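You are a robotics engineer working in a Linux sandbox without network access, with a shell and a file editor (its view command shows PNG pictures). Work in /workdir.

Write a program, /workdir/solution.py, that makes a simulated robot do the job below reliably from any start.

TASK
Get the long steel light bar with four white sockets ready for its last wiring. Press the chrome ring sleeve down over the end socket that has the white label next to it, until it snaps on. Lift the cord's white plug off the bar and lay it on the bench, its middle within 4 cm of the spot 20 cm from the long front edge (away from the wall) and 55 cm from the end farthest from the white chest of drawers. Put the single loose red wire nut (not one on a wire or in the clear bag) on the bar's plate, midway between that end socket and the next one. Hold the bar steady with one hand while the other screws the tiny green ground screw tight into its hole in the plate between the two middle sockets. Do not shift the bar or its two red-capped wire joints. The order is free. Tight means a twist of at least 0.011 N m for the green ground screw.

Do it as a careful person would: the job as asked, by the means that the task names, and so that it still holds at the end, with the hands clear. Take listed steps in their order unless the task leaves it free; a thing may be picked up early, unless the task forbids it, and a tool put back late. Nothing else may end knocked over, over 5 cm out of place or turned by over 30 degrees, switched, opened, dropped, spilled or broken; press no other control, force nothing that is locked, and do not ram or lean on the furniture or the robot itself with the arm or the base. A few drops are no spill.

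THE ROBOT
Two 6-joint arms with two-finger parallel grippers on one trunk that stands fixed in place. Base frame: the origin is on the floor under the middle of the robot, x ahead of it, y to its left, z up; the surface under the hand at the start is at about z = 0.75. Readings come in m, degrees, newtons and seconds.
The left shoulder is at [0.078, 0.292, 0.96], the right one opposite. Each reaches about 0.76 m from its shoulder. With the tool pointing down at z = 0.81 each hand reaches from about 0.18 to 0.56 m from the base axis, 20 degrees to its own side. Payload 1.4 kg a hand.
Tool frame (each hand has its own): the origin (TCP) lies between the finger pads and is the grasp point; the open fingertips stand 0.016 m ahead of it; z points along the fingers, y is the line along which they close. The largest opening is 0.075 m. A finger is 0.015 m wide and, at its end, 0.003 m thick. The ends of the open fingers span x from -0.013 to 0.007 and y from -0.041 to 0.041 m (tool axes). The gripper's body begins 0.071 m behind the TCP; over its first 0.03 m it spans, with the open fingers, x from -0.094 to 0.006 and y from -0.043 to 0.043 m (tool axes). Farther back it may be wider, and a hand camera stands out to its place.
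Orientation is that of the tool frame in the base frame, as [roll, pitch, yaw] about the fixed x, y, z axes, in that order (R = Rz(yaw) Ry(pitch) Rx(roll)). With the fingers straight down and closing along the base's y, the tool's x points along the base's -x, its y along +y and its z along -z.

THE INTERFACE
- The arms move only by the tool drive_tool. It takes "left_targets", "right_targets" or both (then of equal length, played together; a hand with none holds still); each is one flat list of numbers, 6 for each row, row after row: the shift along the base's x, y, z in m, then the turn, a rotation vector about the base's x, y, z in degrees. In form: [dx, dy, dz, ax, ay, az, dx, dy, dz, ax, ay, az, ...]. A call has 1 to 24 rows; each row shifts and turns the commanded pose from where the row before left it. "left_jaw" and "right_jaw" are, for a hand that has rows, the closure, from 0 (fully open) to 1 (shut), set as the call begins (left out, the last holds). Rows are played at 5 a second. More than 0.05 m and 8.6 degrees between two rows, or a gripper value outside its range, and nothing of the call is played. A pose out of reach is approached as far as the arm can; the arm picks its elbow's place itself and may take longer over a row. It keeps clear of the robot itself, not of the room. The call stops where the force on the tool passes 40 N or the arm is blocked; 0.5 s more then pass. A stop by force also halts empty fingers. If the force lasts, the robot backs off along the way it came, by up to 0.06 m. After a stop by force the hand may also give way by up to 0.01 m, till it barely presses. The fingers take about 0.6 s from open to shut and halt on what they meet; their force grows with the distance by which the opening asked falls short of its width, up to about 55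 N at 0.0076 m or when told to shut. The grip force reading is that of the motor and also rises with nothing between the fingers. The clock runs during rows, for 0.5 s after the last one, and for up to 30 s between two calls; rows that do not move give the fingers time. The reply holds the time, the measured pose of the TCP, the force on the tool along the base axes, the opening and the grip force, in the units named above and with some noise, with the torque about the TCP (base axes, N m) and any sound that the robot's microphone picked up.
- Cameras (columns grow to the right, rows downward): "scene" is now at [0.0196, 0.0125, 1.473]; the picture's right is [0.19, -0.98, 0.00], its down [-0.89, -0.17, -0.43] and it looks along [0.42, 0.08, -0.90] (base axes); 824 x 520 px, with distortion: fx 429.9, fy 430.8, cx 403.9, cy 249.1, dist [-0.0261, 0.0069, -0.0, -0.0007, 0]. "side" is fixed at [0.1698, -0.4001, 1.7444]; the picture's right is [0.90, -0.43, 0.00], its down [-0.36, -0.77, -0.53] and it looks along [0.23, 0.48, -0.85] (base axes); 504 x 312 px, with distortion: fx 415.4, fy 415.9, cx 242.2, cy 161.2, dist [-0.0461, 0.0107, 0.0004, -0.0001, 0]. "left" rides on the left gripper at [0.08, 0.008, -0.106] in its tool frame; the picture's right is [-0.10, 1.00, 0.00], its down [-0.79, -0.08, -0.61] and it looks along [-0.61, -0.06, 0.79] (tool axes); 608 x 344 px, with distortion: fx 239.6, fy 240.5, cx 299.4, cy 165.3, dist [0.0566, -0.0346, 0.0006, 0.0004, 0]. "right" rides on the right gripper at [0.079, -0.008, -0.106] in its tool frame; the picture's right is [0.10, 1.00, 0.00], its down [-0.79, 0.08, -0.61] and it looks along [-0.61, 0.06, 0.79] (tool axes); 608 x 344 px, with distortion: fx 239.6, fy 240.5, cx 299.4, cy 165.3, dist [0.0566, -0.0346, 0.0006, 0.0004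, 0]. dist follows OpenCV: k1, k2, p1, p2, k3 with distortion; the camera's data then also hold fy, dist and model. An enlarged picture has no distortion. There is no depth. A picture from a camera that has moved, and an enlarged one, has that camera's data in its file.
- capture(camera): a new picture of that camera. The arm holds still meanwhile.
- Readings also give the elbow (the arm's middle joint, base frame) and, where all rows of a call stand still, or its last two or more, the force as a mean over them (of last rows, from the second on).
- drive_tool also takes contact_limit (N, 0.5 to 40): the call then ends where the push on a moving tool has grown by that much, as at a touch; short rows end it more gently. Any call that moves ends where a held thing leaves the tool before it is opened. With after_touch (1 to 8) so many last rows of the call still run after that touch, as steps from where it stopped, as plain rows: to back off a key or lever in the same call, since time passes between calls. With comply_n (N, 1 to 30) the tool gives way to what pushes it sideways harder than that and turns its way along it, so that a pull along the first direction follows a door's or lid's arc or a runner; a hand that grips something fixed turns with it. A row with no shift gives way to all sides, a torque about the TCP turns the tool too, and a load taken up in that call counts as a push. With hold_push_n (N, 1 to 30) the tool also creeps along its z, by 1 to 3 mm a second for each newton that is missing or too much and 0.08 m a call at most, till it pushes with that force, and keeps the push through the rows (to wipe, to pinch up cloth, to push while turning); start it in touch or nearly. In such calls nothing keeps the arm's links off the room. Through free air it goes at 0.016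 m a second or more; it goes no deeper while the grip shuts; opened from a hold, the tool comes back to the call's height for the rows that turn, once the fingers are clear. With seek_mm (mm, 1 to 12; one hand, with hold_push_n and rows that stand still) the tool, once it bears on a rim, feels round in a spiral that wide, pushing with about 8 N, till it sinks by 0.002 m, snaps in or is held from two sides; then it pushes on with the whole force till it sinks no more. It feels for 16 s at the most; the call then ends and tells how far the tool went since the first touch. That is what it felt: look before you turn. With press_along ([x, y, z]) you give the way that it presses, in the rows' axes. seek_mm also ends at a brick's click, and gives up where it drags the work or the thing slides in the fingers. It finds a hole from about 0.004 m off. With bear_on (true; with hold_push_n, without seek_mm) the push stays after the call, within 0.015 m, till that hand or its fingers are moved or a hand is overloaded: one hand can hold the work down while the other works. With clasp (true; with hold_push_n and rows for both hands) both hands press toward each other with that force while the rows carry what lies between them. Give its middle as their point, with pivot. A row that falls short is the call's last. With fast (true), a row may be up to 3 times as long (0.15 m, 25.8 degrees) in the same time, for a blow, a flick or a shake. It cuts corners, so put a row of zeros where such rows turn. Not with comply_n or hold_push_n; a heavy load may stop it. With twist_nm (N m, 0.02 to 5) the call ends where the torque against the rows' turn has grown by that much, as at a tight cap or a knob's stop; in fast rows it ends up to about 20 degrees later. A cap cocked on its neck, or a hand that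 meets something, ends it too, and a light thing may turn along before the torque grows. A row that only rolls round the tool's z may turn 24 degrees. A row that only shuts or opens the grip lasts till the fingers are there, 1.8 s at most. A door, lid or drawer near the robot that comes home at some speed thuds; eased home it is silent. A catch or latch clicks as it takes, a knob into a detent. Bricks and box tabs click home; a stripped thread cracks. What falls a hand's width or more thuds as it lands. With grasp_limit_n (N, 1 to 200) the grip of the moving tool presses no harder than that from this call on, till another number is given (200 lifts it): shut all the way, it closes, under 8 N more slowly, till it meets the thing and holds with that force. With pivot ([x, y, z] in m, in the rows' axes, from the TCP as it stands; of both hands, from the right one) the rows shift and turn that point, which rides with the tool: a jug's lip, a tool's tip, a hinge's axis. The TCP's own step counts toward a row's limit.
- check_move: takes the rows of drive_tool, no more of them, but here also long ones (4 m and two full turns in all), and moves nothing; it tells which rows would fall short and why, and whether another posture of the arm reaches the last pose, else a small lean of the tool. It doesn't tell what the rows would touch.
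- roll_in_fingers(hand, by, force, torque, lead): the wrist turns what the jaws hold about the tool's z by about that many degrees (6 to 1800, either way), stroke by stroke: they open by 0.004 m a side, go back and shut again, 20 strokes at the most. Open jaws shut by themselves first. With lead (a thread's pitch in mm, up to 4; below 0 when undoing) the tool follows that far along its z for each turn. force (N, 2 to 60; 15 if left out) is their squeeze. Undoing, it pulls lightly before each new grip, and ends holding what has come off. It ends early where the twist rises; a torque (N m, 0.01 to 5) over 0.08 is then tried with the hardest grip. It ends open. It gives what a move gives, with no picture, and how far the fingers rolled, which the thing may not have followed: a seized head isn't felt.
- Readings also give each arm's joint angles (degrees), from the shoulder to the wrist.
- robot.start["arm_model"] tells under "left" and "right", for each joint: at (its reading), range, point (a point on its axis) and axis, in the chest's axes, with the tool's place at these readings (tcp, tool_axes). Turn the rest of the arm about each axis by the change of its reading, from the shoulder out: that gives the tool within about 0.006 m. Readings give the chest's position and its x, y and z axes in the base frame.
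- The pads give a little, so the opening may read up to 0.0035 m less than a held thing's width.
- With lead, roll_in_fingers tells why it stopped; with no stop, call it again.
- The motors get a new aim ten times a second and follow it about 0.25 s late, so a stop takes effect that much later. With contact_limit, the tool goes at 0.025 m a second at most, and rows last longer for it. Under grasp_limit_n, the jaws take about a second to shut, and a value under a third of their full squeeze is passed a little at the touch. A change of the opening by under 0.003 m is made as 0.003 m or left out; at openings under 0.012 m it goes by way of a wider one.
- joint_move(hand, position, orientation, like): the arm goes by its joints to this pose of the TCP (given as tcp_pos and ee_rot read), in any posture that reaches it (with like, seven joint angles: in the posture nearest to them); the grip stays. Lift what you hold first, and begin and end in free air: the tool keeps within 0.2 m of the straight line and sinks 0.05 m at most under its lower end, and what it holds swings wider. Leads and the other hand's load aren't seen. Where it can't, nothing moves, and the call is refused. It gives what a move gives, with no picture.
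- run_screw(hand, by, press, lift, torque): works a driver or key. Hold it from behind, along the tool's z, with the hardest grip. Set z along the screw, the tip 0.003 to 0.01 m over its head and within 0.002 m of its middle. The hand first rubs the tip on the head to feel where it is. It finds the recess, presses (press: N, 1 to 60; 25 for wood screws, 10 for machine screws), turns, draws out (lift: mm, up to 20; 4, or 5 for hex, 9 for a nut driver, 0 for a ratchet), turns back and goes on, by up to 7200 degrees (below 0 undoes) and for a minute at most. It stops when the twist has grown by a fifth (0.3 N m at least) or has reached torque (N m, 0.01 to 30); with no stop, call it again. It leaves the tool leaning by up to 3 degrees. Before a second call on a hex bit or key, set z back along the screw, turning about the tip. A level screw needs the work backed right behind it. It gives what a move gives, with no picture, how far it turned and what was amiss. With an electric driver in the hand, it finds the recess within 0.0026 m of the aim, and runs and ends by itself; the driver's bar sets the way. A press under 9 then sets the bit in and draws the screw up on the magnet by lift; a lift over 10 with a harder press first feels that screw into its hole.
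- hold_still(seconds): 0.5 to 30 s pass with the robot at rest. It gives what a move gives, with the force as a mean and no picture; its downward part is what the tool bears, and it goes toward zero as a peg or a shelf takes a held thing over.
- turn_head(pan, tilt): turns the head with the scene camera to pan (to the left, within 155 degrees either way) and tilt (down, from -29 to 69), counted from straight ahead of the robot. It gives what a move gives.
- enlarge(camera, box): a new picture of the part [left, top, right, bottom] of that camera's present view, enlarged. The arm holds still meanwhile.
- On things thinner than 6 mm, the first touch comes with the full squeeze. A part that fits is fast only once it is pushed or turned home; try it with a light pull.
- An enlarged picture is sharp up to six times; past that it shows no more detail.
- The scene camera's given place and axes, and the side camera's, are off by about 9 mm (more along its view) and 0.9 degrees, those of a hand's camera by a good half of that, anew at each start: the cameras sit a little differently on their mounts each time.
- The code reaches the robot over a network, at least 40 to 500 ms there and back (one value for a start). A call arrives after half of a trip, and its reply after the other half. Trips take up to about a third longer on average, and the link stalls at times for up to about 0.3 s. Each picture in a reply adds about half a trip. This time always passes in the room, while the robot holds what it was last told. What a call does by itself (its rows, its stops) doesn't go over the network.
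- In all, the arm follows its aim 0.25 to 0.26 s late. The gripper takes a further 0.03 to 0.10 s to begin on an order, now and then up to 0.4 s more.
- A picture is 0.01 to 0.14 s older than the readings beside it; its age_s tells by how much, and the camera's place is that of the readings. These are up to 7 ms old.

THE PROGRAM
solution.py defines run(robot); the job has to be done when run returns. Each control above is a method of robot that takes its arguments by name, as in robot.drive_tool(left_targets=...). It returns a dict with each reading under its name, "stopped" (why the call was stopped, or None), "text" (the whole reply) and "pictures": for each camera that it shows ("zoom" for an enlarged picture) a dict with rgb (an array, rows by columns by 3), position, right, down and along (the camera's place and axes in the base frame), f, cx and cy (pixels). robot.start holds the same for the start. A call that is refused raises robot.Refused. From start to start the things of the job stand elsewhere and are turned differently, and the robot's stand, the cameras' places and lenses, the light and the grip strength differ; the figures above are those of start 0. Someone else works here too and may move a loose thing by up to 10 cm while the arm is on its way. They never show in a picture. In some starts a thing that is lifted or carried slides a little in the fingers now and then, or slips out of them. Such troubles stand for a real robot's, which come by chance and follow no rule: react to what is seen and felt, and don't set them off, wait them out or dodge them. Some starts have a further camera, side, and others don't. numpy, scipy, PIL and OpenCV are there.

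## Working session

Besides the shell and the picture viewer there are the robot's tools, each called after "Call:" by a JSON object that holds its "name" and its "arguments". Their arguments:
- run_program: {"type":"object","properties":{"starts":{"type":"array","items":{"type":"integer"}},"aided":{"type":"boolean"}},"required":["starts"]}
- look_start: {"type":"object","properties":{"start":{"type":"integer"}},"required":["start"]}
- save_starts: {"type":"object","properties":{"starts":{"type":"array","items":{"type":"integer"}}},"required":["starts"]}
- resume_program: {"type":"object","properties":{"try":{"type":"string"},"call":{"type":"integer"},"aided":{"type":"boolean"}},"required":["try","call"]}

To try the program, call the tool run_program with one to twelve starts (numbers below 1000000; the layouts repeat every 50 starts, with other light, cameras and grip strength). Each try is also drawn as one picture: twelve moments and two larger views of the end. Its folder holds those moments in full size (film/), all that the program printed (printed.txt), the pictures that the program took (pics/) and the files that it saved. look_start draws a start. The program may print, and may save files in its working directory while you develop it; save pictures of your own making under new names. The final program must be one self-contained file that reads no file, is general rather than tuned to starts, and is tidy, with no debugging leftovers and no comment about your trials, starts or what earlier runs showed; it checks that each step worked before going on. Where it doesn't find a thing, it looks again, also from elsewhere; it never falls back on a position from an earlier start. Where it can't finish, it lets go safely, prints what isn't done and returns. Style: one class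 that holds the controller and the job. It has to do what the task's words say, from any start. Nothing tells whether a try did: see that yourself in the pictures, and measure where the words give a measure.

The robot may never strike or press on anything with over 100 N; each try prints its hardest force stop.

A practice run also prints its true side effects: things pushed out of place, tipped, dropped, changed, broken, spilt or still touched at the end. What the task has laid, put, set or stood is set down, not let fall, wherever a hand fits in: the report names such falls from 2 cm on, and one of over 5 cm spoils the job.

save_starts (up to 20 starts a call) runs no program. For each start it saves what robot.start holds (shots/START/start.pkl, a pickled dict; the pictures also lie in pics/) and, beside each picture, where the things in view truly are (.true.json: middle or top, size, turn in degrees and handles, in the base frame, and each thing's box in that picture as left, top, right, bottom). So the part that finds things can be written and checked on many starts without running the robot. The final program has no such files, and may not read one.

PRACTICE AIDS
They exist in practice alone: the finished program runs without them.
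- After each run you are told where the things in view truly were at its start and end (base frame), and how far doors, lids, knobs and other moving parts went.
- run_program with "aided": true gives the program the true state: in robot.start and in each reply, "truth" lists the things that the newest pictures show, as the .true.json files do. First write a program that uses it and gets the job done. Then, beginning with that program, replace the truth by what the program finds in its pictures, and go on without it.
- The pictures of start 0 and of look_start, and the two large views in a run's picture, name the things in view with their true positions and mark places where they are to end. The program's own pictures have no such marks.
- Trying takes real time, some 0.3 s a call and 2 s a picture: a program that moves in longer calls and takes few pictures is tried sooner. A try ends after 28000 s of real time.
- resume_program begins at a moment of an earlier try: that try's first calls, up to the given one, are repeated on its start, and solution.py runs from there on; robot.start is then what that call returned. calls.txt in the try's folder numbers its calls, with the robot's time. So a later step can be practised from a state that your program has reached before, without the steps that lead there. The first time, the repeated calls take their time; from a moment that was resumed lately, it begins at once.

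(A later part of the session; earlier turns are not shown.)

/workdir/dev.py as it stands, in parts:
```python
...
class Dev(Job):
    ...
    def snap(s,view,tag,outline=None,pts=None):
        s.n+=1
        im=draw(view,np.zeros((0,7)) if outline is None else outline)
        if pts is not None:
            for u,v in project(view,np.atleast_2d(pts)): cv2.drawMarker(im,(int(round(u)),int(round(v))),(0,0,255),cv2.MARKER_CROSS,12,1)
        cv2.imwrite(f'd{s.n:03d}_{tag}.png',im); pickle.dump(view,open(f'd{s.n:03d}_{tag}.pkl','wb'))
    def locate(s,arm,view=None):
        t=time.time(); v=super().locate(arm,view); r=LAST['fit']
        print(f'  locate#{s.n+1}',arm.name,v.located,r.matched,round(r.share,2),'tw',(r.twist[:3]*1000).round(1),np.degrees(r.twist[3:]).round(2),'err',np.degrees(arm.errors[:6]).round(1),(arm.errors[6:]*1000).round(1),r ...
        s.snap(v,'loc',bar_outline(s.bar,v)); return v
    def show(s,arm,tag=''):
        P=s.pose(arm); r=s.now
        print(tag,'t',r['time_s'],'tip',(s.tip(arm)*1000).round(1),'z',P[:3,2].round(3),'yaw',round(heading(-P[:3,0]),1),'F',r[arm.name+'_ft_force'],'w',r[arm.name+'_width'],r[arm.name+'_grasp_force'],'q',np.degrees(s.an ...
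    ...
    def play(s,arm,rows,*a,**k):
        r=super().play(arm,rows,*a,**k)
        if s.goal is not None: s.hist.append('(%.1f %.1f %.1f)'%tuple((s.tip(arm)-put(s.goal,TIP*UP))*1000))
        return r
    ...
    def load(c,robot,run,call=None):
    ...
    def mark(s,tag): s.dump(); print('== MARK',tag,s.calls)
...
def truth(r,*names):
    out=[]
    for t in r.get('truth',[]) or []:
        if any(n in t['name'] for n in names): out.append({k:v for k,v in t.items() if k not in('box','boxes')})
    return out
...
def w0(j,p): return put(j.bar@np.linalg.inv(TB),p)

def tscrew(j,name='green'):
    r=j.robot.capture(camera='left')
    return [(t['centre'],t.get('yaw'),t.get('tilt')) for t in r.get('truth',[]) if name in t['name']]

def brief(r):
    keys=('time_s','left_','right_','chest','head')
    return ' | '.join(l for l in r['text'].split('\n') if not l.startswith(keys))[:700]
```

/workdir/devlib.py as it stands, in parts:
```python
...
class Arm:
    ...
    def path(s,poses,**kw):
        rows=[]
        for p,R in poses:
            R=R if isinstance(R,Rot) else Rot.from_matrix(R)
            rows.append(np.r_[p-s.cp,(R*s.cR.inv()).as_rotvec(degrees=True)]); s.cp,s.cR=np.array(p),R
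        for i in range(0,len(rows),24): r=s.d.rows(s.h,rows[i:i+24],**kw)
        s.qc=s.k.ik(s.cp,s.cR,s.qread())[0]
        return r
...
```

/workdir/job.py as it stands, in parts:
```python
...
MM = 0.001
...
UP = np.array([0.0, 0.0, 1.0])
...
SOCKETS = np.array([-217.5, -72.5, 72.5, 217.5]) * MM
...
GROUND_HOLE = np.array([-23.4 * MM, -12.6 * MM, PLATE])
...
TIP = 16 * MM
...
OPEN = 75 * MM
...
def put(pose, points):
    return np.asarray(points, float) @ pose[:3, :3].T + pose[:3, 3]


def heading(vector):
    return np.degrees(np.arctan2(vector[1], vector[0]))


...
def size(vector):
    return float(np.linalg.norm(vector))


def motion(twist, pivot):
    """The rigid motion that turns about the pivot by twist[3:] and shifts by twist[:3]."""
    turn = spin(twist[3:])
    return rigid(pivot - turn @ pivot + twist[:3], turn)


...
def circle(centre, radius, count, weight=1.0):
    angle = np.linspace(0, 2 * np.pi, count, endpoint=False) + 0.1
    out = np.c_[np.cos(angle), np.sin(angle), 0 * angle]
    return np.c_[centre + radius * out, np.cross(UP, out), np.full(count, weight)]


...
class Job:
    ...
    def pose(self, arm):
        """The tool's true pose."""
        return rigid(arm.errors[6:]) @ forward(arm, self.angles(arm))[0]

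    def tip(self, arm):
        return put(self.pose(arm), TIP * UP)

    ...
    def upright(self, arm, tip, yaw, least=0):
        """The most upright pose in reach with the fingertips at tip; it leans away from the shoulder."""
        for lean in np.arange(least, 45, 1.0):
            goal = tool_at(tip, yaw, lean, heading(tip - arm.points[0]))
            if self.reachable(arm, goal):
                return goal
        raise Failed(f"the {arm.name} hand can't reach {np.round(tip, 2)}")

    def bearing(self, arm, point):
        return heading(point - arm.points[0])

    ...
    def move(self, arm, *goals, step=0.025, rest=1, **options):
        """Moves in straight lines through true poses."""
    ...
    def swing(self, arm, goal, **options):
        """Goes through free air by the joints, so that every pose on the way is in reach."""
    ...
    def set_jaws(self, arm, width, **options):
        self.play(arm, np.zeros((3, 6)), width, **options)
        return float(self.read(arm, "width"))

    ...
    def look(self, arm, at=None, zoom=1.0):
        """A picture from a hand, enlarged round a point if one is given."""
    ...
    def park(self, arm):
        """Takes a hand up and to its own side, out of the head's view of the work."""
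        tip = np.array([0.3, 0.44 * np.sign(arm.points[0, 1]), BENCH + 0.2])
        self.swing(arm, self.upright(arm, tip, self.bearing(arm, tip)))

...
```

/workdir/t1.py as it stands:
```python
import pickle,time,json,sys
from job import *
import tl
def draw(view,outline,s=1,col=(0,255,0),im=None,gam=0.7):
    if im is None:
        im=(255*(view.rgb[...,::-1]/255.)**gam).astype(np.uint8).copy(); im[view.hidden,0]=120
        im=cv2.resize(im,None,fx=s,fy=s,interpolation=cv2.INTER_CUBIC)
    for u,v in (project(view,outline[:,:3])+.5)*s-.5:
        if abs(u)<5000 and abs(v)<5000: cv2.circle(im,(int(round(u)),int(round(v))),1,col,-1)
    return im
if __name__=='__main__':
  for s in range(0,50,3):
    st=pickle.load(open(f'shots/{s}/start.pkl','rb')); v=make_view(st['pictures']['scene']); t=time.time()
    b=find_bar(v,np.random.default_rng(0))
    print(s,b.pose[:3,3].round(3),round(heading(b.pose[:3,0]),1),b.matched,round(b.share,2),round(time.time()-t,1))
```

Call:
{"name": "resume_program", "arguments": {"try": "runs/023_start0", "call": 94, "aided": true}}

```text
start 0: the program ran to its end; ended at 849 s after 320 calls; force stops 1, the hardest at 40 N; side effects: light bar is still touched; lampholder is still touched; cord plug was dragged, not carried; picture: runs/025_start0/film.png
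truly, at the start (base frame, m): fourth lampholder middle [0.529, -0.147, 0.767], turned to 0.0 degrees (shut -2.0, open 2.0); extension cord plug middle [0.506, -0.038, 0.76], turned -121.0 degrees; bench top top [0.46, -0.11, 0.75], turned -90.0 degrees; spare wire nut middle [0.312, -0.083, 0.762], turned -38.0 degrees; light bar last gap top [0.514, -0.076, 0.752], turned -84.0 degrees; vanity light bar middle [0.507, 0.069, 0.76], turned -84.0 degrees; wire nut middle [0.428, 0.068, 0.757], turned -127.0 degrees; black wire splice middle [0.437, 0.062, 0.757], turned -127.0 degrees; wire nut middle [0.418, 0.044, 0.757], turned -152.0 degrees; white wire splice middle [0.423, 0.035, 0.757], turned -152.0 degrees; second lampholder middle [0.499, 0.142, 0.767], turned to 0.0 degrees (shut -2.0, open 2.0); white lead middle [0.494, 0.016, 0.78]; black lead middle [0.501, 0.012, 0.784]; live cord tail middle [0.447, 0.001, 0.753]; plug-in lampholder middle [0.49, -0.645, 0.803], turned -90.0 degrees; neutral cord tail middle [0.431, -0.015, 0.753]
truly, at the end (base frame, m): fourth lampholder middle [0.558, -0.112, 0.767], turned to 0.0 degrees (shut -2.0, open 2.0); extension cord plug middle [0.539, -0.028, 0.76], turned -110.0 degrees; bench top top [0.46, -0.11, 0.75], turned -90.0 degrees; spare wire nut middle [0.312, -0.083, 0.762], turned -38.0 degrees; light bar last gap top [0.54, -0.042, 0.752], turned -83.0 degrees; vanity light bar middle [0.529, 0.103, 0.76], turned -83.0 degrees; green ground screw middle [0.514, 0.125, 0.754], turned -120.0 degrees; split cord end middle [0.456, -0.059, 0.752], turned -97.0 degrees; extension cord middle [0.447, -0.062, 0.754]; second lampholder middle [0.52, 0.175, 0.767], turned to -0.5 degrees (shut -2.0,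 open 2.0); black wire splice middle [0.439, 0.058, 0.757], turned -107.0 degrees; wire nut middle [0.429, 0.061, 0.757], turned -107.0 degrees; white lead middle [0.515, 0.038, 0.779]; black lead middle [0.517, 0.036, 0.782]; neutral cord tail middle [0.453, -0.011, 0.753]; wire nut middle [0.433, 0.044, 0.757], turned -136.0 degrees
truly, parts that move: fourth lampholder turns from -2 (shut) to 2 (open) degrees: 0 at the start, 0 to 0 on the way, 0 at the end; second lampholder turns from -2 (shut) to 2 (open) degrees: 0 at the start, -0.5 to 0 on the way, -0.5 at the end; third lampholder turns from -2 (shut) to 2 (open) degrees: 0 at the start, 0 to 0 on the way, 0 at the end
ops so far: 1, the hardest at 40 N']
shut 7 359 [-4.9  3.1  3.1] yaw 38.6 Fz 1.5 Tz -0.03 w 0.0 42.9   [' stops so far: 1, the hardest at 40 N']
turn 19 360 [-13.3   1.3   4.5] yaw -34.7 Fz 4.1 Tz 0.04 w 0.0 42.7  [([0.494, 0.113, 0.754], -117.0, 0)] [' stops so far: 1, the hardest at 40 N']
back 363 [ 2.3 -0.2  8.2] yaw 37.9 Fz 1.9 Tz -0.06 w 0.0157 0.1   [' stops so far: 1, the hardest at 40 N']
shut 7 372 [-1.5  1.2  3. ] yaw 38.5 Fz 7.9 Tz -0.03 w 0.0002 0.1   [' stops so far: 1, the hardest at 40 N']
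turn 20 373 [-8.1 -3.8  4.8] yaw -35.0 Fz 7.7 Tz 0.03 w 0.0002 0.0  [([0.494, 0.112, 0.754], -117.0, 0)] [' stops so far: 1, the hardest at 40 N']
back 376 [ 0.7 -4.8  7.3] yaw 37.1 Fz 7.0 Tz -0.07 w 0.016 0.0   [' stops so far: 1, the hardest at 40 N']
  locate#31 left True 141 0.56 tw [13.6 17.2 -2.5] [ 0.71 -0.93  2.16] err [ 1.4  0.2 -0.9 -0.1 -0.6 -4.3] [7.  7.  3.1] 1.9
shut 7 386 [2.7 4.5 8.2] yaw 30.9 Fz 9.8 Tz 0.08 w 0.0 13.8   [' stops so far: 1, the hardest at 40 N']
turn 21 387 [ 0.2  1.1 10.3] yaw 28.6 Fz 0.7 Tz 0.06 w 0.0 13.9 stopped in row 2 (left hand): the torque grew by the amount asked; the commanded pose is now the measured one [([0.512, 0.126, 0.754], -119.0, 0)] [' stops so far: 1, the hardest at 40 N ', ' stopped in row 2 (left hand): the torque grew by the amount asked; the commanded pose is now the measured one']
back 390 [ 8.7 -3.1 15.9] yaw 38.1 Fz -1.0 Tz -0.08 w 0.0158 0.0   [' stops so far: 1, the hardest at 40 N']
shut 7 399 [-4.2  3.1  5.8] yaw 39.3 Fz 3.2 Tz -0.03 w 0.0 37.0   [' stops so far: 1, the hardest at 40 N']
turn 22 400 [-4.1  1.7  7.5] yaw 30.2 Fz -0.6 Tz -0.06 w 0.0 37.3 stopped in row 3 (left hand): the torque grew by the amount asked; the commanded pose is now the measured one [] [' stops so far: 1, the hardest at 40 N ', ' stopped in row 3 (left hand): the torque grew by the amount asked; the commanded pose is now the measured one']
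back 403 [ 0.4 -1.8 12.1] yaw 38.2 Fz 0.4 Tz -0.09 w 0.0158 0.2   [' stops so far: 1, the hardest at 40 N']
shut 7 412 [-0.7  2.3  5.5] yaw 39.1 Fz 4.0 Tz 0.02 w 0.0 42.2   [' stops so far: 1, the hardest at 40 N']
turn 23 413 [-0.8  1.3  7.4] yaw 31.5 Fz -0.7 Tz -0.04 w 0.0 42.5 stopped in row 3 (left hand): the torque grew by the amount asked; the commanded pose is now the measured one [([0.514, 0.125, 0.754], -120.0, 0)] [' stops so far: 1, the hardest at 40 N ', ' stopped in row 3 (left hand): the torque grew by the amount asked; the commanded pose is now the measured one']
```

```bash
cd /workdir; grep -v locate runs/025_start0/printed.txt | cut -c1-200
```

```text
back 96 [-5.9 -5.9  1.4] yaw 36.7 Fz 2.3 Tz -0.07 w 0.0155 0.4   
shut 7 106 [0.  1.7 1.3] yaw 36.8 Fz 4.6 Tz 0.02 w 0.007 31.4   
turn 0 107 [0.1 1.5 1.7] yaw -34.0 Fz 4.3 Tz 0.05 w 0.0066 29.0  [([0.492, 0.092, 0.755], 85.0, 5)] 
back 110 [6.7 1.5 1.3] yaw 36.4 Fz 4.5 Tz -0.07 w 0.0156 0.4   
shut 7 119 [1.6 2.3 1. ] yaw 37.1 Fz 8.6 Tz -0.08 w 0.0065 37.4   
turn 1 120 [ 2.2 -3.2  1.8] yaw -34.3 Fz 8.1 Tz 0.05 w 0.0065 36.2  [([0.491, 0.092, 0.755], 26.0, 5)] 
back 123 [4.6 0.7 1.6] yaw 36.8 Fz 7.6 Tz -0.24 w 0.0154 0.0   
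shut 7 132 [1.5 3.8 0.7] yaw 38.4 Fz 10.5 Tz -0.05 w 0.005 16.1   
turn 2 133 [7.8 4.3 2.4] yaw 33.6 Fz 1.1 Tz 0.03 w 0.0 39.2 stopped in row 3 (left hand): the torque grew by the amount asked; the commanded pose is now the measured one [([0.49, 0.092, 0.755], 45.0, 
back 136 [8.9 1.6 3.5] yaw 37.3 Fz 0.9 Tz -0.1 w 0.0158 0.2   
shut 7 146 [1.9 6.4 2.2] yaw 39.8 Fz 3.0 Tz 0.02 w 0.0 34.6   
turn 3 147 [-23.8  -4.7   2.2] yaw -37.1 Fz 3.9 Tz 0.02 w 0.0 34.9  [([0.485, 0.093, 0.755], 156.0, 0)] 
back 150 [-15.2  -5.1   3.4] yaw 37.6 Fz 3.3 Tz -0.16 w 0.0158 0.1   
shut 7 159 [-4.8  1.   0.9] yaw 36.1 Fz 8.9 Tz 0.04 w 0.0067 20.2   
turn 4 160 [-7.7  0.8  2.8] yaw 14.0 Fz 1.6 Tz 0.0 w 0.0068 20.6 stopped in row 6 (left hand): the torque grew by the amount asked; the commanded pose is now the measured one [([0.489, 0.094, 0.755], 
back 163 [-2.5  0.8  4.1] yaw 33.7 Fz 1.5 Tz -0.73 w 0.0155 0.0   
shut 7 172 [-3.5  3.   1.6] yaw 36.1 Fz 6.6 Tz -0.21 w 0.0068 19.3   
turn 5 173 [-6.2  6.1  3.5] yaw -30.3 Fz 0.6 Tz -0.04 w 0.0067 19.0 stopped in row 13 (left hand): the torque grew by the amount asked; the commanded pose is now the measured one [([0.489, 0.096, 0.75
back 176 [-3.3  3.8  4.5] yaw 34.3 Fz 1.0 Tz -0.71 w 0.0156 0.2   
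shut 7 186 [-4.6  4.4  1.6] yaw 37.3 Fz 5.9 Tz -0.06 w 0.007 10.6   
turn 6 187 [-4.   5.5  2.8] yaw -15.5 Fz 4.4 Tz 0.03 w 0.007 10.8  [([0.49, 0.098, 0.755], 44.0, 2)] [" left joints allow a turn about the tool's z of: [130.0, -110.0]"]
back 190 [6.1 3.5 3.1] yaw 34.0 Fz 5.5 Tz -0.76 w 0.0158 0.0   
shut 7 199 [2.7 5.4 1.9] yaw 36.1 Fz 10.7 Tz -0.58 w 0.0067 13.4   
turn 7 200 [1.4 0.4 1.8] yaw -32.7 Fz 6.5 Tz 0.04 w 0.007 14.2  [([0.49, 0.097, 0.754], -31.0, 1)] 
back 203 [10.3  2.6  3.1] yaw 36.7 Fz 9.7 Tz -0.47 w 0.017 6.6   
shut 7 212 [5.5 5.7 1.2] yaw 42.7 Fz 11.6 Tz -0.06 w 0.0 42.7   
turn 8 213 [-21.9 -35.2   1.8] yaw -39.2 Fz 10.8 Tz 0.06 w 0.0 42.4  [([0.489, 0.096, 0.754], -171.0, 0)] 
back 216 [-11.5 -32.9   3.4] yaw 39.7 Fz 10.2 Tz -0.08 w 0.0158 0.1   
shut 7 226 [-7.4  5.1  1.9] yaw 32.9 Fz 13.0 Tz 0.1 w 0.0 9.4   
turn 9 227 [-18.   11.4   1.3] yaw -30.3 Fz 14.5 Tz 0.11 w 0.0 8.8  [([0.493, 0.108, 0.754], -172.0, 0)] 
back 230 [ 0.1 16.6  4.8] yaw 28.0 Fz 14.7 Tz -1.42 w 0.0151 0.0   
shut 7 239 [-6.1 10.3  0.5] yaw 37.1 Fz 22.4 Tz -0.02 w 0.0 13.0   
turn 10 240 [-10.2  11.5   3.3] yaw 34.1 Fz 0.7 Tz -0.05 w 0.0 12.8 stopped in row 3 (left hand): the torque grew by the amount asked; the commanded pose is now the measured one [] [' stopped in row 3
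back 243 [-1.9  5.9  5.2] yaw 37.6 Fz 1.3 Tz -0.1 w 0.0158 0.0   
shut 7 252 [ 6.5 -3.9  3.1] yaw 38.2 Fz 4.8 Tz -0.02 w 0.0 25.5   
turn 11 253 [ 2.7 -8.3  3.9] yaw -34.1 Fz 4.1 Tz 0.1 w 0.0 25.4  [([0.495, 0.113, 0.754], -108.0, 0)] 
back 256 [12.9 -7.7  5.1] yaw 37.2 Fz 5.7 Tz -0.07 w 0.0158 0.0   
shut 7 266 [-3.1  1.2  2. ] yaw 38.1 Fz 5.8 Tz 0.03 w 0.0 0.1   
turn 12 267 [-12.4  -0.2   3.6] yaw -34.7 Fz 6.9 Tz 0.05 w 0.0 0.0  [([0.495, 0.113, 0.754], -108.0, 0)] 
back 270 [0.3 4.5 4.9] yaw 37.4 Fz 6.6 Tz -0.1 w 0.0157 0.1   
shut 7 279 [-0.4  3.6  4.6] yaw 38.9 Fz 0.4 Tz 0.01 w 0.0 0.0 stopped in row 1 (left hand): the force on the tool passed its limit at 40 N (the readings are from after the stop); the commanded pose is
turn 13 280 [-2.3  5.3  7.5] yaw -34.6 Fz 0.6 Tz 0.05 w 0.0 0.1  [([0.495, 0.113, 0.754], -109.0, 0)] [' stops so far: 1, the hardest at 40 N']
back 283 [8.5 2.  6.6] yaw 37.5 Fz 0.2 Tz -0.05 w 0.0158 0.1   [' stops so far: 1, the hardest at 40 N']
shut 7 292 [-2.6 -0.4  3.5] yaw 38.6 Fz 4.6 Tz -0.02 w 0.0 5.3   [' stops so far: 1, the hardest at 40 N']
turn 14 293 [-11.4  -7.1   4.3] yaw -35.5 Fz 2.6 Tz 0.05 w 0.0 5.3  [([0.495, 0.113, 0.754], -117.0, 0)] [' stops so far: 1, the hardest at 40 N']
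back 296 [ 3.1 -2.7  6.6] yaw 38.5 Fz 3.7 Tz -0.09 w 0.0158 0.0   [' stops so far: 1, the hardest at 40 N']
shut 7 306 [-1.7  0.3  3.1] yaw 38.9 Fz 6.3 Tz 0.02 w 0.0008 0.1   [' stops so far: 1, the hardest at 40 N']
turn 15 307 [-8.5 -5.4  4.2] yaw -35.7 Fz 6.2 Tz 0.07 w 0.0008 0.1  [([0.494, 0.113, 0.754], -117.0, 0)] [' stops so far: 1, the hardest at 40 N']
back 310 [ 0.2 -4.5  5.7] yaw 37.9 Fz 7.4 Tz -0.06 w 0.0156 0.1   [' stops so far: 1, the hardest at 40 N']
shut 7 319 [-1.3  1.3  1.8] yaw 38.2 Fz 10.4 Tz 0.04 w 0.0 0.1   [' stops so far: 1, the hardest at 40 N']
turn 16 320 [-5.  -4.3  3.2] yaw -34.6 Fz 10.7 Tz 0.06 w 0.0 0.2  [([0.494, 0.113, 0.754], -117.0, 0)] [' stops so far: 1, the hardest at 40 N']
back 323 [ 2.4 -5.   5.3] yaw 36.6 Fz 11.1 Tz -0.1 w 0.0156 0.0   [' stops so far: 1, the hardest at 40 N']
shut 7 332 [-0.1  2.9  0.6] yaw 37.3 Fz 13.2 Tz 0.02 w 0.0 0.1   [' stops so far: 1, the hardest at 40 N']
turn 17 333 [-3.7 -2.8  2.8] yaw -33.9 Fz 14.0 Tz 0.05 w 0.0 0.0  [([0.494, 0.113, 0.754], -117.0, 0)] [' stops so far: 1, the hardest at 40 N']
back 336 [ 3.7 -3.7  4.7] yaw 36.2 Fz 13.1 Tz -0.09 w 0.0154 0.1   [' stops so far: 1, the hardest at 40 N']
shut 7 346 [ 0.4  3.3 -0.3] yaw 37.0 Fz 15.2 Tz 0.01 w 0.0 9.6   [' stops so far: 1, the hardest at 40 N']
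turn 18 347 [ 4.8 -2.4  5.1] yaw 25.4 Fz 0.2 Tz 0.03 w 0.0 9.9 stopped in row 3 (left hand): the torque grew by the amount asked; the commanded pose is now the measured one [([0.494, 0.113, 0.754], -1
back 350 [ 7.7 -4.   8.5] yaw 37.4 Fz 0.4 Tz -0.06 w 0.0158 0.0   [' stops so far: 1, the hardest at 40 N']
shut 7 359 [-4.9  3.1  3.1] yaw 38.6 Fz 1.5 Tz -0.03 w 0.0 42.9   [' stops so far: 1, the hardest at 40 N']
turn 19 360 [-13.3   1.3   4.5] yaw -34.7 Fz 4.1 Tz 0.04 w 0.0 42.7  [([0.494, 0.113, 0.754], -117.0, 0)] [' stops so far: 1, the hardest at 40 N']
back 363 [ 2.3 -0.2  8.2] yaw 37.9 Fz 1.9 Tz -0.06 w 0.0157 0.1   [' stops so far: 1, the hardest at 40 N']
shut 7 372 [-1.5  1.2  3. ] yaw 38.5 Fz 7.9 Tz -0.03 w 0.0002 0.1   [' stops so far: 1, the hardest at 40 N']
turn 20 373 [-8.1 -3.8  4.8] yaw -35.0 Fz 7.7 Tz 0.03 w 0.0002 0.0  [([0.494, 0.112, 0.754], -117.0, 0)] [' stops so far: 1, the hardest at 40 N']
back 376 [ 0.7 -4.8  7.3] yaw 37.1 Fz 7.0 Tz -0.07 w 0.016 0.0   [' stops so far: 1, the hardest at 40 N']
shut 7 386 [2.7 4.5 8.2] yaw 30.9 Fz 9.8 Tz 0.08 w 0.0 13.8   [' stops so far: 1, the hardest at 40 N']
turn 21 387 [ 0.2  1.1 10.3] yaw 28.6 Fz 0.7 Tz 0.06 w 0.0 13.9 stopped in row 2 (left hand): the torque grew by the amount asked; the commanded pose is now the measured one [([0.512, 0.126, 0.754], -
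back 390 [ 8.7 -3.1 15.9] yaw 38.1 Fz -1.0 Tz -0.08 w 0.0158 0.0   [' stops so far: 1, the hardest at 40 N']
shut 7 399 [-4.2  3.1  5.8] yaw 39.3 Fz 3.2 Tz -0.03 w 0.0 37.0   [' stops so far: 1, the hardest at 40 N']
turn 22 400 [-4.1  1.7  7.5] yaw 30.2 Fz -0.6 Tz -0.06 w 0.0 37.3 stopped in row 3 (left hand): the torque grew by the amount asked; the commanded pose is now the measured one [] [' stops so far: 1, t
back 403 [ 0.4 -1.8 12.1] yaw 38.2 Fz 0.4 Tz -0.09 w 0.0158 0.2   [' stops so far: 1, the hardest at 40 N']
shut 7 412 [-0.7  2.3  5.5] yaw 39.1 Fz 4.0 Tz 0.02 w 0.0 42.2   [' stops so far: 1, the hardest at 40 N']
turn 23 413 [-0.8  1.3  7.4] yaw 31.5 Fz -0.7 Tz -0.04 w 0.0 42.5 stopped in row 3 (left hand): the torque grew by the amount asked; the commanded pose is now the measured one [([0.514, 0.125, 0.754],
```

```bash
cd /workdir
python - <<'E'
import pickle,glob,numpy as np,cv2
from job import *
import tl
v=pickle.load(open('runs/017_start0/d015_loc.pkl','rb')); 
fs=sorted(glob.glob('runs/013_start0/d*.png')); print(fs)
im=cv2.imread('runs/017_start0/d014_loc.png'); im2=cv2.imread('runs/017_start0/d015_loc.png')
v=pickle.load(open('runs/017_start0/d014_loc.pkl','rb'))
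a=(255*(v.rgb[...,::-1]/255.)**.7).astype(np.uint8)
cv2.imwrite('v/a.png',cv2.resize(a,None,fx=2,fy=2,interpolation=cv2.INTER_CUBIC))
E
ls runs/025_start0/film | head -20
```

```text
['runs/013_start0/d001_loc.png', 'runs/013_start0/d002_loc.png', 'runs/013_start0/d003_loc.png', 'runs/013_start0/d004_hole.png', 'runs/013_start0/d005_loc.png', 'runs/013_start0/d006_hole.png', 'runs/013_start0/d007_loc.png', 'runs/013_start0/d008_hole.png', 'runs/013_start0/d009_loc.png', 'runs/013_start0/d010_hole.png', 'runs/013_start0/d011_loc.png', 'runs/013_start0/d012_hole.png', 'runs/013_start0/d013_loc.png', 'runs/013_start0/d014_hole.png', 'runs/013_start0/d015_hole.png', 'runs/013_start0/d016_loc.png', 'runs/013_start0/d017_screw.png', 'runs/013_start0/d018_loc.png', 'runs/013_start0/d019_screw.png', 'runs/013_start0/d020_loc.png', 'runs/013_start0/d021_screw.png', 'runs/013_start0/d022_loc.png', 'runs/013_start0/d023_screw.png', 'runs/013_start0/d024_loc.png', 'runs/013_start0/d025_screw.png']
00_152s.png
01_179s.png
02_216s.png
03_254s.png
04_304s.png
05_357s.png
06_396s.png
07_465s.png
08_547s.png
09_643s.png
10_754s.png
11_849s.png
```

View /workdir/v/a.png

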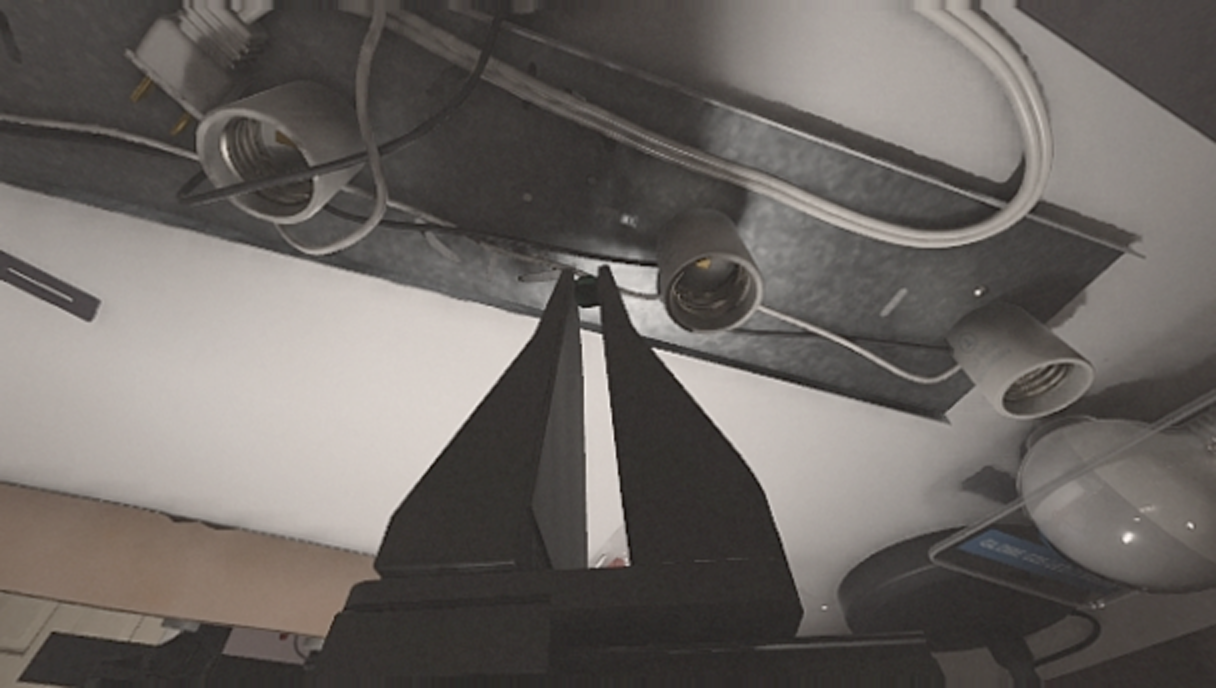

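```bash
cd /workdir; cat > solution.py <<'E'
import sys
sys.path.insert(0,'/workdir')
from dev import *
def run(robot):
    j=Dev.load(robot,23,94); L=j.left; R=j.right
    h=put(j.bar,GROUND_HOLE); b=heading(j.bar[:3,0])
    def yaw(): return heading(-j.pose(L)[:3,0])
    def e_(): return '(%.1f %.1f %.1f)'%tuple((j.tip(L)-h)*1000)
    def turn(to,**k):
        P=j.pose(L); y=yaw(); n=int(abs(to-y)/12)+1
        return j.move(L,*[motion(np.r_[0,0,0,0,0,np.radians(to-y)*(i+1)/n],put(P,TIP*UP))@P for i in range(n)],step=.02,rest=2,**k)
    def lower(floor,tol):
        for i in range(30):
            e=j.tip(L)-h
            if e[2]<floor: break
            d=np.r_[np.clip(-0.5*e[:2],-MM,MM),-MM if size(e[:2])<tol+0.3*(e[2]-floor) else 0,0,0,0]
            j.play(L,[d/4]*4+[np.zeros(6)])
        return i
    import io,contextlib
    for k in range(22):
        c=j.calls; s=f'{k} c{c} '
        j.set_jaws(L,.018); s+='open'+e_()
        j.play(L,[[0,0,.002,0,0,0]]*5); s+=' up'+e_()
        goal=j.upright(L,h+7*MM*UP,b+108); y=yaw()
        j.move(L,*[j.upright(L,h+7*MM*UP,y+(b+108-y)*(i+1)/5) for i in range(5)],step=.02); s+=' back'+e_()
        with contextlib.redirect_stdout(io.StringIO()): v=j.locate(L)
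        s+=' loc'+e_()
        i=lower(2*MM,1*MM); s+=f' low{i}'+e_()
        r=j.play(L,np.zeros((6,6)),0,grasp_limit_n=15); s+=' shut'+e_()+f" {r['left_width']} {r['left_grasp_force']}"
        if r['left_width']<.005: print(s); break
        r=turn(b+46,twist_nm=0.04); t=tscrew(j)
        print(s,'turn'+e_(),round(yaw()),r['left_width'],'Fz',r['left_ft_force'][2],'STOP' if r['stopped'] else '',t and (t[0][0],t[0][1]),'crack' in r['text'])
E
```

```text
(no output)
```

Call:
{"name": "resume_program", "arguments": {"try": "runs/023_start0", "call": 94, "aided": true}}

```text
start 0: the program ran to its end; ended at 1000 s after 459 calls; force stops 0; side effects: light bar is still touched; ground screw is still touched; picture: runs/026_start0/film.png
truly, at the start (base frame, m): fourth lampholder middle [0.529, -0.147, 0.767], turned to 0.0 degrees (shut -2.0, open 2.0); extension cord plug middle [0.506, -0.038, 0.76], turned -121.0 degrees; bench top top [0.46, -0.11, 0.75], turned -90.0 degrees; spare wire nut middle [0.312, -0.083, 0.762], turned -38.0 degrees; light bar last gap top [0.514, -0.076, 0.752], turned -84.0 degrees; vanity light bar middle [0.507, 0.069, 0.76], turned -84.0 degrees; wire nut middle [0.428, 0.068, 0.757], turned -127.0 degrees; black wire splice middle [0.437, 0.062, 0.757], turned -127.0 degrees; wire nut middle [0.418, 0.044, 0.757], turned -152.0 degrees; white wire splice middle [0.423, 0.035, 0.757], turned -152.0 degrees; second lampholder middle [0.499, 0.142, 0.767], turned to 0.0 degrees (shut -2.0, open 2.0); white lead middle [0.494, 0.016, 0.78]; black lead middle [0.501, 0.012, 0.784]; live cord tail middle [0.447, 0.001, 0.753]; plug-in lampholder middle [0.49, -0.645, 0.803], turned -90.0 degrees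; neutral cord tail middle [0.431, -0.015, 0.753]
truly, at the end (base frame, m): fourth lampholder middle [0.534, -0.143, 0.767], turned to 0.0 degrees (shut -2.0, open 2.0); extension cord plug middle [0.51, -0.038, 0.76], turned -117.0 degrees; bench top top [0.46, -0.11, 0.75], turned -90.0 degrees; spare wire nut middle [0.312, -0.083, 0.762], turned -38.0 degrees; light bar last gap top [0.518, -0.072, 0.752], turned -84.0 degrees; vanity light bar middle [0.51, 0.073, 0.76], turned -84.0 degrees; green ground screw middle [0.495, 0.095, 0.753], turned -157.0 degrees; second lampholder middle [0.502, 0.145, 0.767], turned to 0.0 degrees (shut -2.0, open 2.0); extension cord middle [0.442, -0.063, 0.754]; black wire splice middle [0.437, 0.062, 0.757], turned -126.0 degrees; split cord end middle [0.438, -0.062, 0.752], turned -90.0 degrees; wire nut middle [0.428, 0.068, 0.757], turned -126.0 degrees; white lead middle [0.496, 0.018, 0.78]; black lead middle [0.503, 0.014, 0.784]; wire nut middle [0.419, 0.044, 0.757], turned -150.0 degrees; third lampholder middle [0.518, 0.001, 0.767], turned to 0.0 degrees (shut -2.0, open 2.0)
truly, parts that move: fourth lampholder turns from -2 (shut) to 2 (open) degrees: 0 at the start, 0 to 0 on the way, 0 at the end; second lampholder turns from -2 (shut) to 2 (open) degrees: 0 at the start, 0 to 0 on the way, 0 at the end; third lampholder turns from -2 (shut) to 2 (open) degrees: 0 at the start, 0 to 0 on the way, 0 at the end
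5 -0.7 4.5) low5(-1.0 0.7 1.6) shut(-1.4 0.6 1.8) 0.0066 26.9 turn(-1.8 0.6 2.1) -36 0.0066 Fz -0.1  ([0.493, 0.094, 0.753], -154.0) False
11 c308 open(-2.1 0.8 1.8) up(-1.3 2.7 8.6) back(-0.8 -2.2 10.6) loc(-1.1 -3.2 11.0) low14(-0.6 -0.1 1.7) shut(-0.5 -0.0 1.7) 0.0065 40.4 turn(-0.3 -1.0 1.8) 21 0.0065 Fz -1.1 STOP ([0.494, 0.094, 0.753], -157.0) False
12 c329 open(-0.7 -0.7 1.4) up(-4.2 1.3 4.3) back(0.1 -0.6 7.2) loc(-0.5 -0.8 6.8) low14(0.2 0.3 1.4) shut(-0.0 1.1 1.4) 0.0067 26.3 turn(-0.7 -0.8 1.6) 21 0.0067 Fz -0.9 STOP ([0.494, 0.094, 0.753], -155.0) False
13 c350 open(-0.8 -0.4 1.5) up(-3.8 0.6 5.0) back(-2.4 -0.3 4.8) loc(-2.7 -0.1 4.5) low17(1.2 -0.5 1.3) shut(0.1 0.5 1.2) 0.0065 39.5 turn(-0.4 -0.2 1.5) 20 0.0066 Fz -0.5 STOP ([0.494, 0.094, 0.753], -156.0) False
14 c374 open(-0.5 0.4 1.4) up(-2.1 0.3 2.6) back(-1.7 0.7 9.3) loc(-2.2 -0.3 9.4) low17(-0.8 -0.0 1.8) shut(-0.8 -0.4 1.6) 0.0065 39.7 turn(-1.4 -1.0 1.7) 20 0.0065 Fz -0.3 STOP ([0.494, 0.094, 0.753], -157.0) False
15 c398 open(-1.2 -0.5 1.6) up(-4.4 0.3 4.8) back(-0.9 -0.6 6.5) loc(-1.0 -1.1 6.5) low14(-0.5 0.2 1.4) shut(0.0 1.2 3.0) 0.0065 40.3 turn(-0.3 0.1 3.2) 20 0.0065 Fz 0.8 STOP ([0.494, 0.094, 0.753], -157.0) False
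16 c419 open(-0.5 0.3 3.1) up(-3.6 1.5 4.3) back(-1.2 -0.5 10.4) loc(-1.3 -0.9 10.9) low17(-0.2 0.2 1.4) shut(-1.1 0.3 1.4) 0.0065 40.4 turn(-1.6 -0.7 1.6) 20 0.0065 Fz 0.4 STOP ([0.494, 0.095, 0.753], -157.0) False
17 c443 open(-1.7 -0.2 1.5) up(-5.7 2.2 2.4) back(-0.4 -1.6 8.7) loc(-1.2 -2.3 8.8) low14(-0.4 0.5 1.6) shut(-0.8 0.7 1.6) 0.0065 41.2 turn(-1.1 -0.3 1.5) 21 0.0065 Fz 1.3 STOP ([0.495, 0.095, 0.753], -157.0) False
18 c464 open(-1.3 -0.3 1.4) up(-4.7 1.6 3.5) back(1.1 -1.3 11.6) loc(0.7 -2.1 11.6) low15(0.5 -0.1 1.7) shut(-1.0 1.0 1.6) 0.0067 27.2 turn(-1.1 -0.3 1.8) 21 0.0067 Fz 0.3 STOP ([0.495, 0.095, 0.753], -156.0) False
19 c486 open(-1.2 -0.0 1.7) up(-4.3 0.9 2.7) back(4.3 -1.2 17.5) loc(4.2 -2.0 17.5) low17(0.2 0.1 1.7) shut(-0.3 0.4 1.7) 0.0065 39.5 turn(-1.0 -0.5 1.8) 22 0.0065 Fz 0.3 STOP ([0.495, 0.095, 0.753], -156.0) False
20 c510 open(-1.0 0.0 1.6) up(-2.9 0.8 6.0) back(-0.3 -0.2 9.1) loc(-1.1 -0.5 8.1) low16(0.5 0.2 1.2) shut(-0.5 1.1 1.3) 0.0065 40.6 turn(-0.7 -0.4 1.8) 20 0.0065 Fz -0.1 STOP ([0.495, 0.095, 0.753], -156.0) False
21 c533 open(-0.9 0.1 1.6) up(-3.2 1.5 4.9) back(0.4 -1.3 8.4) loc(0.6 -1.4 8.3) low13(0.6 0.4 1.8) shut(-0.4 1.4 1.6) 0.0065 41.5 turn(-0.6 0.3 1.6) 21 0.0065 Fz 0.0 STOP ([0.495, 0.095, 0.753], -157.0) False
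```

```bash
cd /workdir; head -11 runs/026_start0/printed.txt | sed -E 's/ up\([^)]*\)//; s/ back\([^)]*\)//; s/open\([^)]*\)//' | cut -c1-200
```

```text
0 c94  loc(-1.3 -7.1 7.4) low22(1.0 0.0 1.1) shut(0.5 0.4 1.2) 0.007 38.4 turn(0.2 -0.6 1.9) -36 0.0065 Fz 1.3  ([0.492, 0.092, 0.755], 82.0) False
1 c123  loc(-2.6 -1.2 4.2) low7(-0.6 0.1 2.0) shut(-0.9 -0.0 1.8) 0.0065 41.6 turn(-1.0 0.5 2.2) -36 0.0065 Fz -0.6  ([0.492, 0.092, 0.755], 22.0) False
2 c137  loc(-1.7 -1.2 7.9) low12(-0.7 0.3 1.2) shut(-0.7 -0.0 1.3) 0.0066 24.1 turn(-0.7 -0.1 1.7) -37 0.0066 Fz -0.3  ([0.492, 0.092, 0.755], -37.0) False
3 c156  loc(-1.9 -1.3 10.1) low16(0.2 -0.3 1.6) shut(-0.2 0.1 3.3) 0.0065 38.7 turn(-0.0 -0.4 3.5) -36 0.0065 Fz -0.3  ([0.492, 0.092, 0.754], -96.0) False
4 c179  loc(-0.2 -0.7 4.3) low13(-0.5 0.2 1.3) shut(-1.3 -0.0 2.5) 0.0066 25.5 turn(-1.0 0.0 2.7) -36 0.0066 Fz 0.6  ([0.492, 0.092, 0.754], -156.0) False
5 c199  loc(-0.5 -2.9 9.0) low12(-0.6 0.8 1.8) shut(-0.1 0.9 2.4) 0.0065 43.0 turn(0.3 -0.1 2.9) -36 0.0065 Fz -0.1  ([0.493, 0.092, 0.754], 143.0) False
6 c218  loc(-0.1 -0.2 9.4) low15(-0.4 0.1 1.6) shut(-0.3 0.6 1.6) 0.0066 28.1 turn(-0.7 -0.6 1.9) -36 0.0066 Fz -0.3  ([0.493, 0.093, 0.754], 83.0) False
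7 c240  loc(-0.6 -1.9 8.4) low9(-1.5 1.1 1.7) shut(-0.9 0.4 1.8) 0.0065 41.8 turn(-0.7 -0.1 2.2) -36 0.0065 Fz 0.6  ([0.493, 0.093, 0.754], 23.0) False
8 c256  loc(0.2 -1.7 7.4) low8(-0.8 0.3 2.0) shut(0.2 0.3 2.7) 0.0066 25.9 turn(-0.2 -0.1 2.7) -36 0.0066 Fz -1.0  ([0.493, 0.093, 0.754], -36.0) False
9 c271  loc(-0.8 -2.0 10.6) low18(0.1 0.2 1.5) shut(-0.4 -0.3 1.4) 0.0065 40.3 turn(-1.1 -0.6 1.9) -36 0.0065 Fz -0.7  ([0.493, 0.093, 0.754], -97.0) False
10 c296  loc(-1.5 -0.7 4.5) low5(-1.0 0.7 1.6) shut(-1.4 0.6 1.8) 0.0066 26.9 turn(-1.8 0.6 2.1) -36 0.0066 Fz -0.1  ([0.493, 0.094, 0.753], -154.0) False
```

```bash
cd /workdir; cat > solution.py <<'E'
import sys
sys.path.insert(0,'/workdir')
from dev import *
def run(robot):
    j=Dev.load(robot,26,329); L=j.left; R=j.right
    h=put(j.bar,GROUND_HOLE); b=heading(j.bar[:3,0])
    def yaw(): return heading(-j.pose(L)[:3,0])
    def turn(by,**k):
        P=j.pose(L)
        return j.move(L,motion(np.r_[0,0,0,0,0,np.radians(by)],put(P,TIP*UP))@P,step=.005,rest=2,**k)
    for k in range(9):
        if k==5: j.set_jaws(L,0,grasp_limit_n=200)
        r=turn(-3); t=tscrew(j)
        print(k,round(yaw(),1),r['left_width'],r['left_grasp_force'],r['left_wrist_torque'],t,brief(r).split('|')[1:])
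E
```

```text
(no output)
```

Call:
{"name": "resume_program", "arguments": {"try": "runs/026_start0", "call": 329, "aided": true}}

```text
start 0: the program ran to its end; ended at 633 s after 19 calls; force stops 0; side effects: light bar is still touched; ground screw is still touched; picture: runs/027_start0/film.png
truly, at the start (base frame, m): fourth lampholder middle [0.529, -0.147, 0.767], turned to 0.0 degrees (shut -2.0, open 2.0); extension cord plug middle [0.506, -0.038, 0.76], turned -121.0 degrees; bench top top [0.46, -0.11, 0.75], turned -90.0 degrees; spare wire nut middle [0.312, -0.083, 0.762], turned -38.0 degrees; light bar last gap top [0.514, -0.076, 0.752], turned -84.0 degrees; vanity light bar middle [0.507, 0.069, 0.76], turned -84.0 degrees; wire nut middle [0.428, 0.068, 0.757], turned -127.0 degrees; black wire splice middle [0.437, 0.062, 0.757], turned -127.0 degrees; wire nut middle [0.418, 0.044, 0.757], turned -152.0 degrees; white wire splice middle [0.423, 0.035, 0.757], turned -152.0 degrees; second lampholder middle [0.499, 0.142, 0.767], turned to 0.0 degrees (shut -2.0, open 2.0); white lead middle [0.494, 0.016, 0.78]; black lead middle [0.501, 0.012, 0.784]; live cord tail middle [0.447, 0.001, 0.753]; plug-in lampholder middle [0.49, -0.645, 0.803], turned -90.0 degrees; neutral cord tail middle [0.431, -0.015, 0.753]
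truly, at the end (base frame, m): fourth lampholder middle [0.533, -0.144, 0.767], turned to 0.0 degrees (shut -2.0, open 2.0); extension cord plug middle [0.508, -0.038, 0.76], turned -117.0 degrees; bench top top [0.46, -0.11, 0.75], turned -90.0 degrees; spare wire nut middle [0.312, -0.083, 0.762], turned -38.0 degrees; light bar last gap top [0.517, -0.073, 0.752], turned -84.0 degrees; vanity light bar middle [0.509, 0.072, 0.76], turned -84.0 degrees; green ground screw middle [0.494, 0.094, 0.753], turned -151.0 degrees; second lampholder middle [0.501, 0.144, 0.767], turned to 0.0 degrees (shut -2.0, open 2.0); black wire splice middle [0.437, 0.062, 0.757], turned -127.0 degrees; extension cord middle [0.442, -0.063, 0.754]; split cord end middle [0.438, -0.062, 0.752], turned -90.0 degrees; wire nut middle [0.428, 0.068, 0.757], turned -127.0 degrees; white lead middle [0.495, 0.017, 0.78]; black lead middle [0.502, 0.013, 0.784]; wire nut middle [0.418, 0.044, 0.757], turned -151.0 degrees; white wire splice middle [0.423, 0.035, 0.757], turned -151.0 degrees
truly, parts that move: fourth lampholder turns from -2 (shut) to 2 (open) degrees: 0 at the start, 0 to 0 on the way, 0 at the end; second lampholder turns from -2 (shut) to 2 (open) degrees: 0 at the start, 0 to 0 on the way, 0 at the end; third lampholder turns from -2 (shut) to 2 (open) degrees: 0 at the start, 0 to 0 on the way, 0 at the end
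0 18.9 0.0065 40.5 [0.01, -0.07, 0.25] [([0.494, 0.094, 0.753], -158.0, 2)] []
1 16.1 0.0065 41.0 [-0.01, -0.05, 0.21] [([0.494, 0.094, 0.753], -159.0, 2)] []
2 13.2 0.0067 41.8 [0.02, -0.11, 0.27] [([0.494, 0.094, 0.753], -159.0, 3)] []
3 10.3 0.007 41.8 [-0.06, -0.08, 0.21] [([0.494, 0.094, 0.753], -159.0, 3)] []
4 7.2 0.007 43.5 [-0.03, -0.04, 0.24] [([0.494, 0.094, 0.753], -158.0, 2)] []
5 4.0 0.0072 44.5 [0.05, -0.04, 0.16] [([0.494, 0.094, 0.753], -156.0, 2)] []
6 0.8 0.0073 45.1 [-0.05, -0.06, 0.15] [([0.494, 0.094, 0.753], -155.0, 2)] []
7 -2.4 0.0073 45.1 [-0.06, -0.06, 0.11] [([0.494, 0.094, 0.753], -154.0, 2)] []
8 -5.7 0.0073 44.9 [-0.05, -0.03, 0.06] [([0.494, 0.094, 0.753], -152.0, 2)] []
```

```bash
cd /workdir
cat > solution.py <<'E'
import sys
sys.path.insert(0,'/workdir')
from dev import *
def run(robot):
    j=Dev.load(robot,'/workdir/runs/013_start0/state.pkl'); L=j.left; R=j.right
    j.park(L)
    s=w0(j,[0.57,-0.25,0.75]); print(s, j.bearing(R,s))
    for yaw,z in ((0,.10),(-60,.09),(-80,.05),(70,.06)):
        try: P=j.upright(R,s+[0,0,z],yaw)
        except Failed as e: print(e); continue
        j.swing(R,P,width=OPEN); j.locate(R); j.show(R)
        v=j.look(R,s+[0,0,.01],3 if z>.07 else 2.2); j.snap(v,'sleeve',np.vstack([circle(s,.025,20),circle(s+[0,0,.022],.025,20)]))
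        print(tscrew(j,'sleeve') or truth(robot.capture(camera='right'),'sleeve'))
    for yaw in range(-120,121,30): print(yaw,[round(np.degrees(np.arccos(-j.upright(R,p,yaw)[2,2]))) for p in (s+[0,0,.006],s+[0.05,0.05,.006],put(j.bar,[SOCKETS[3],0,.05]),put(j.bar,[SOCKETS[3],0,.05])+[.05,.05,0]) if abs(yaw)<100])
    j.mark('end')
E
```

```text
(no output)
```

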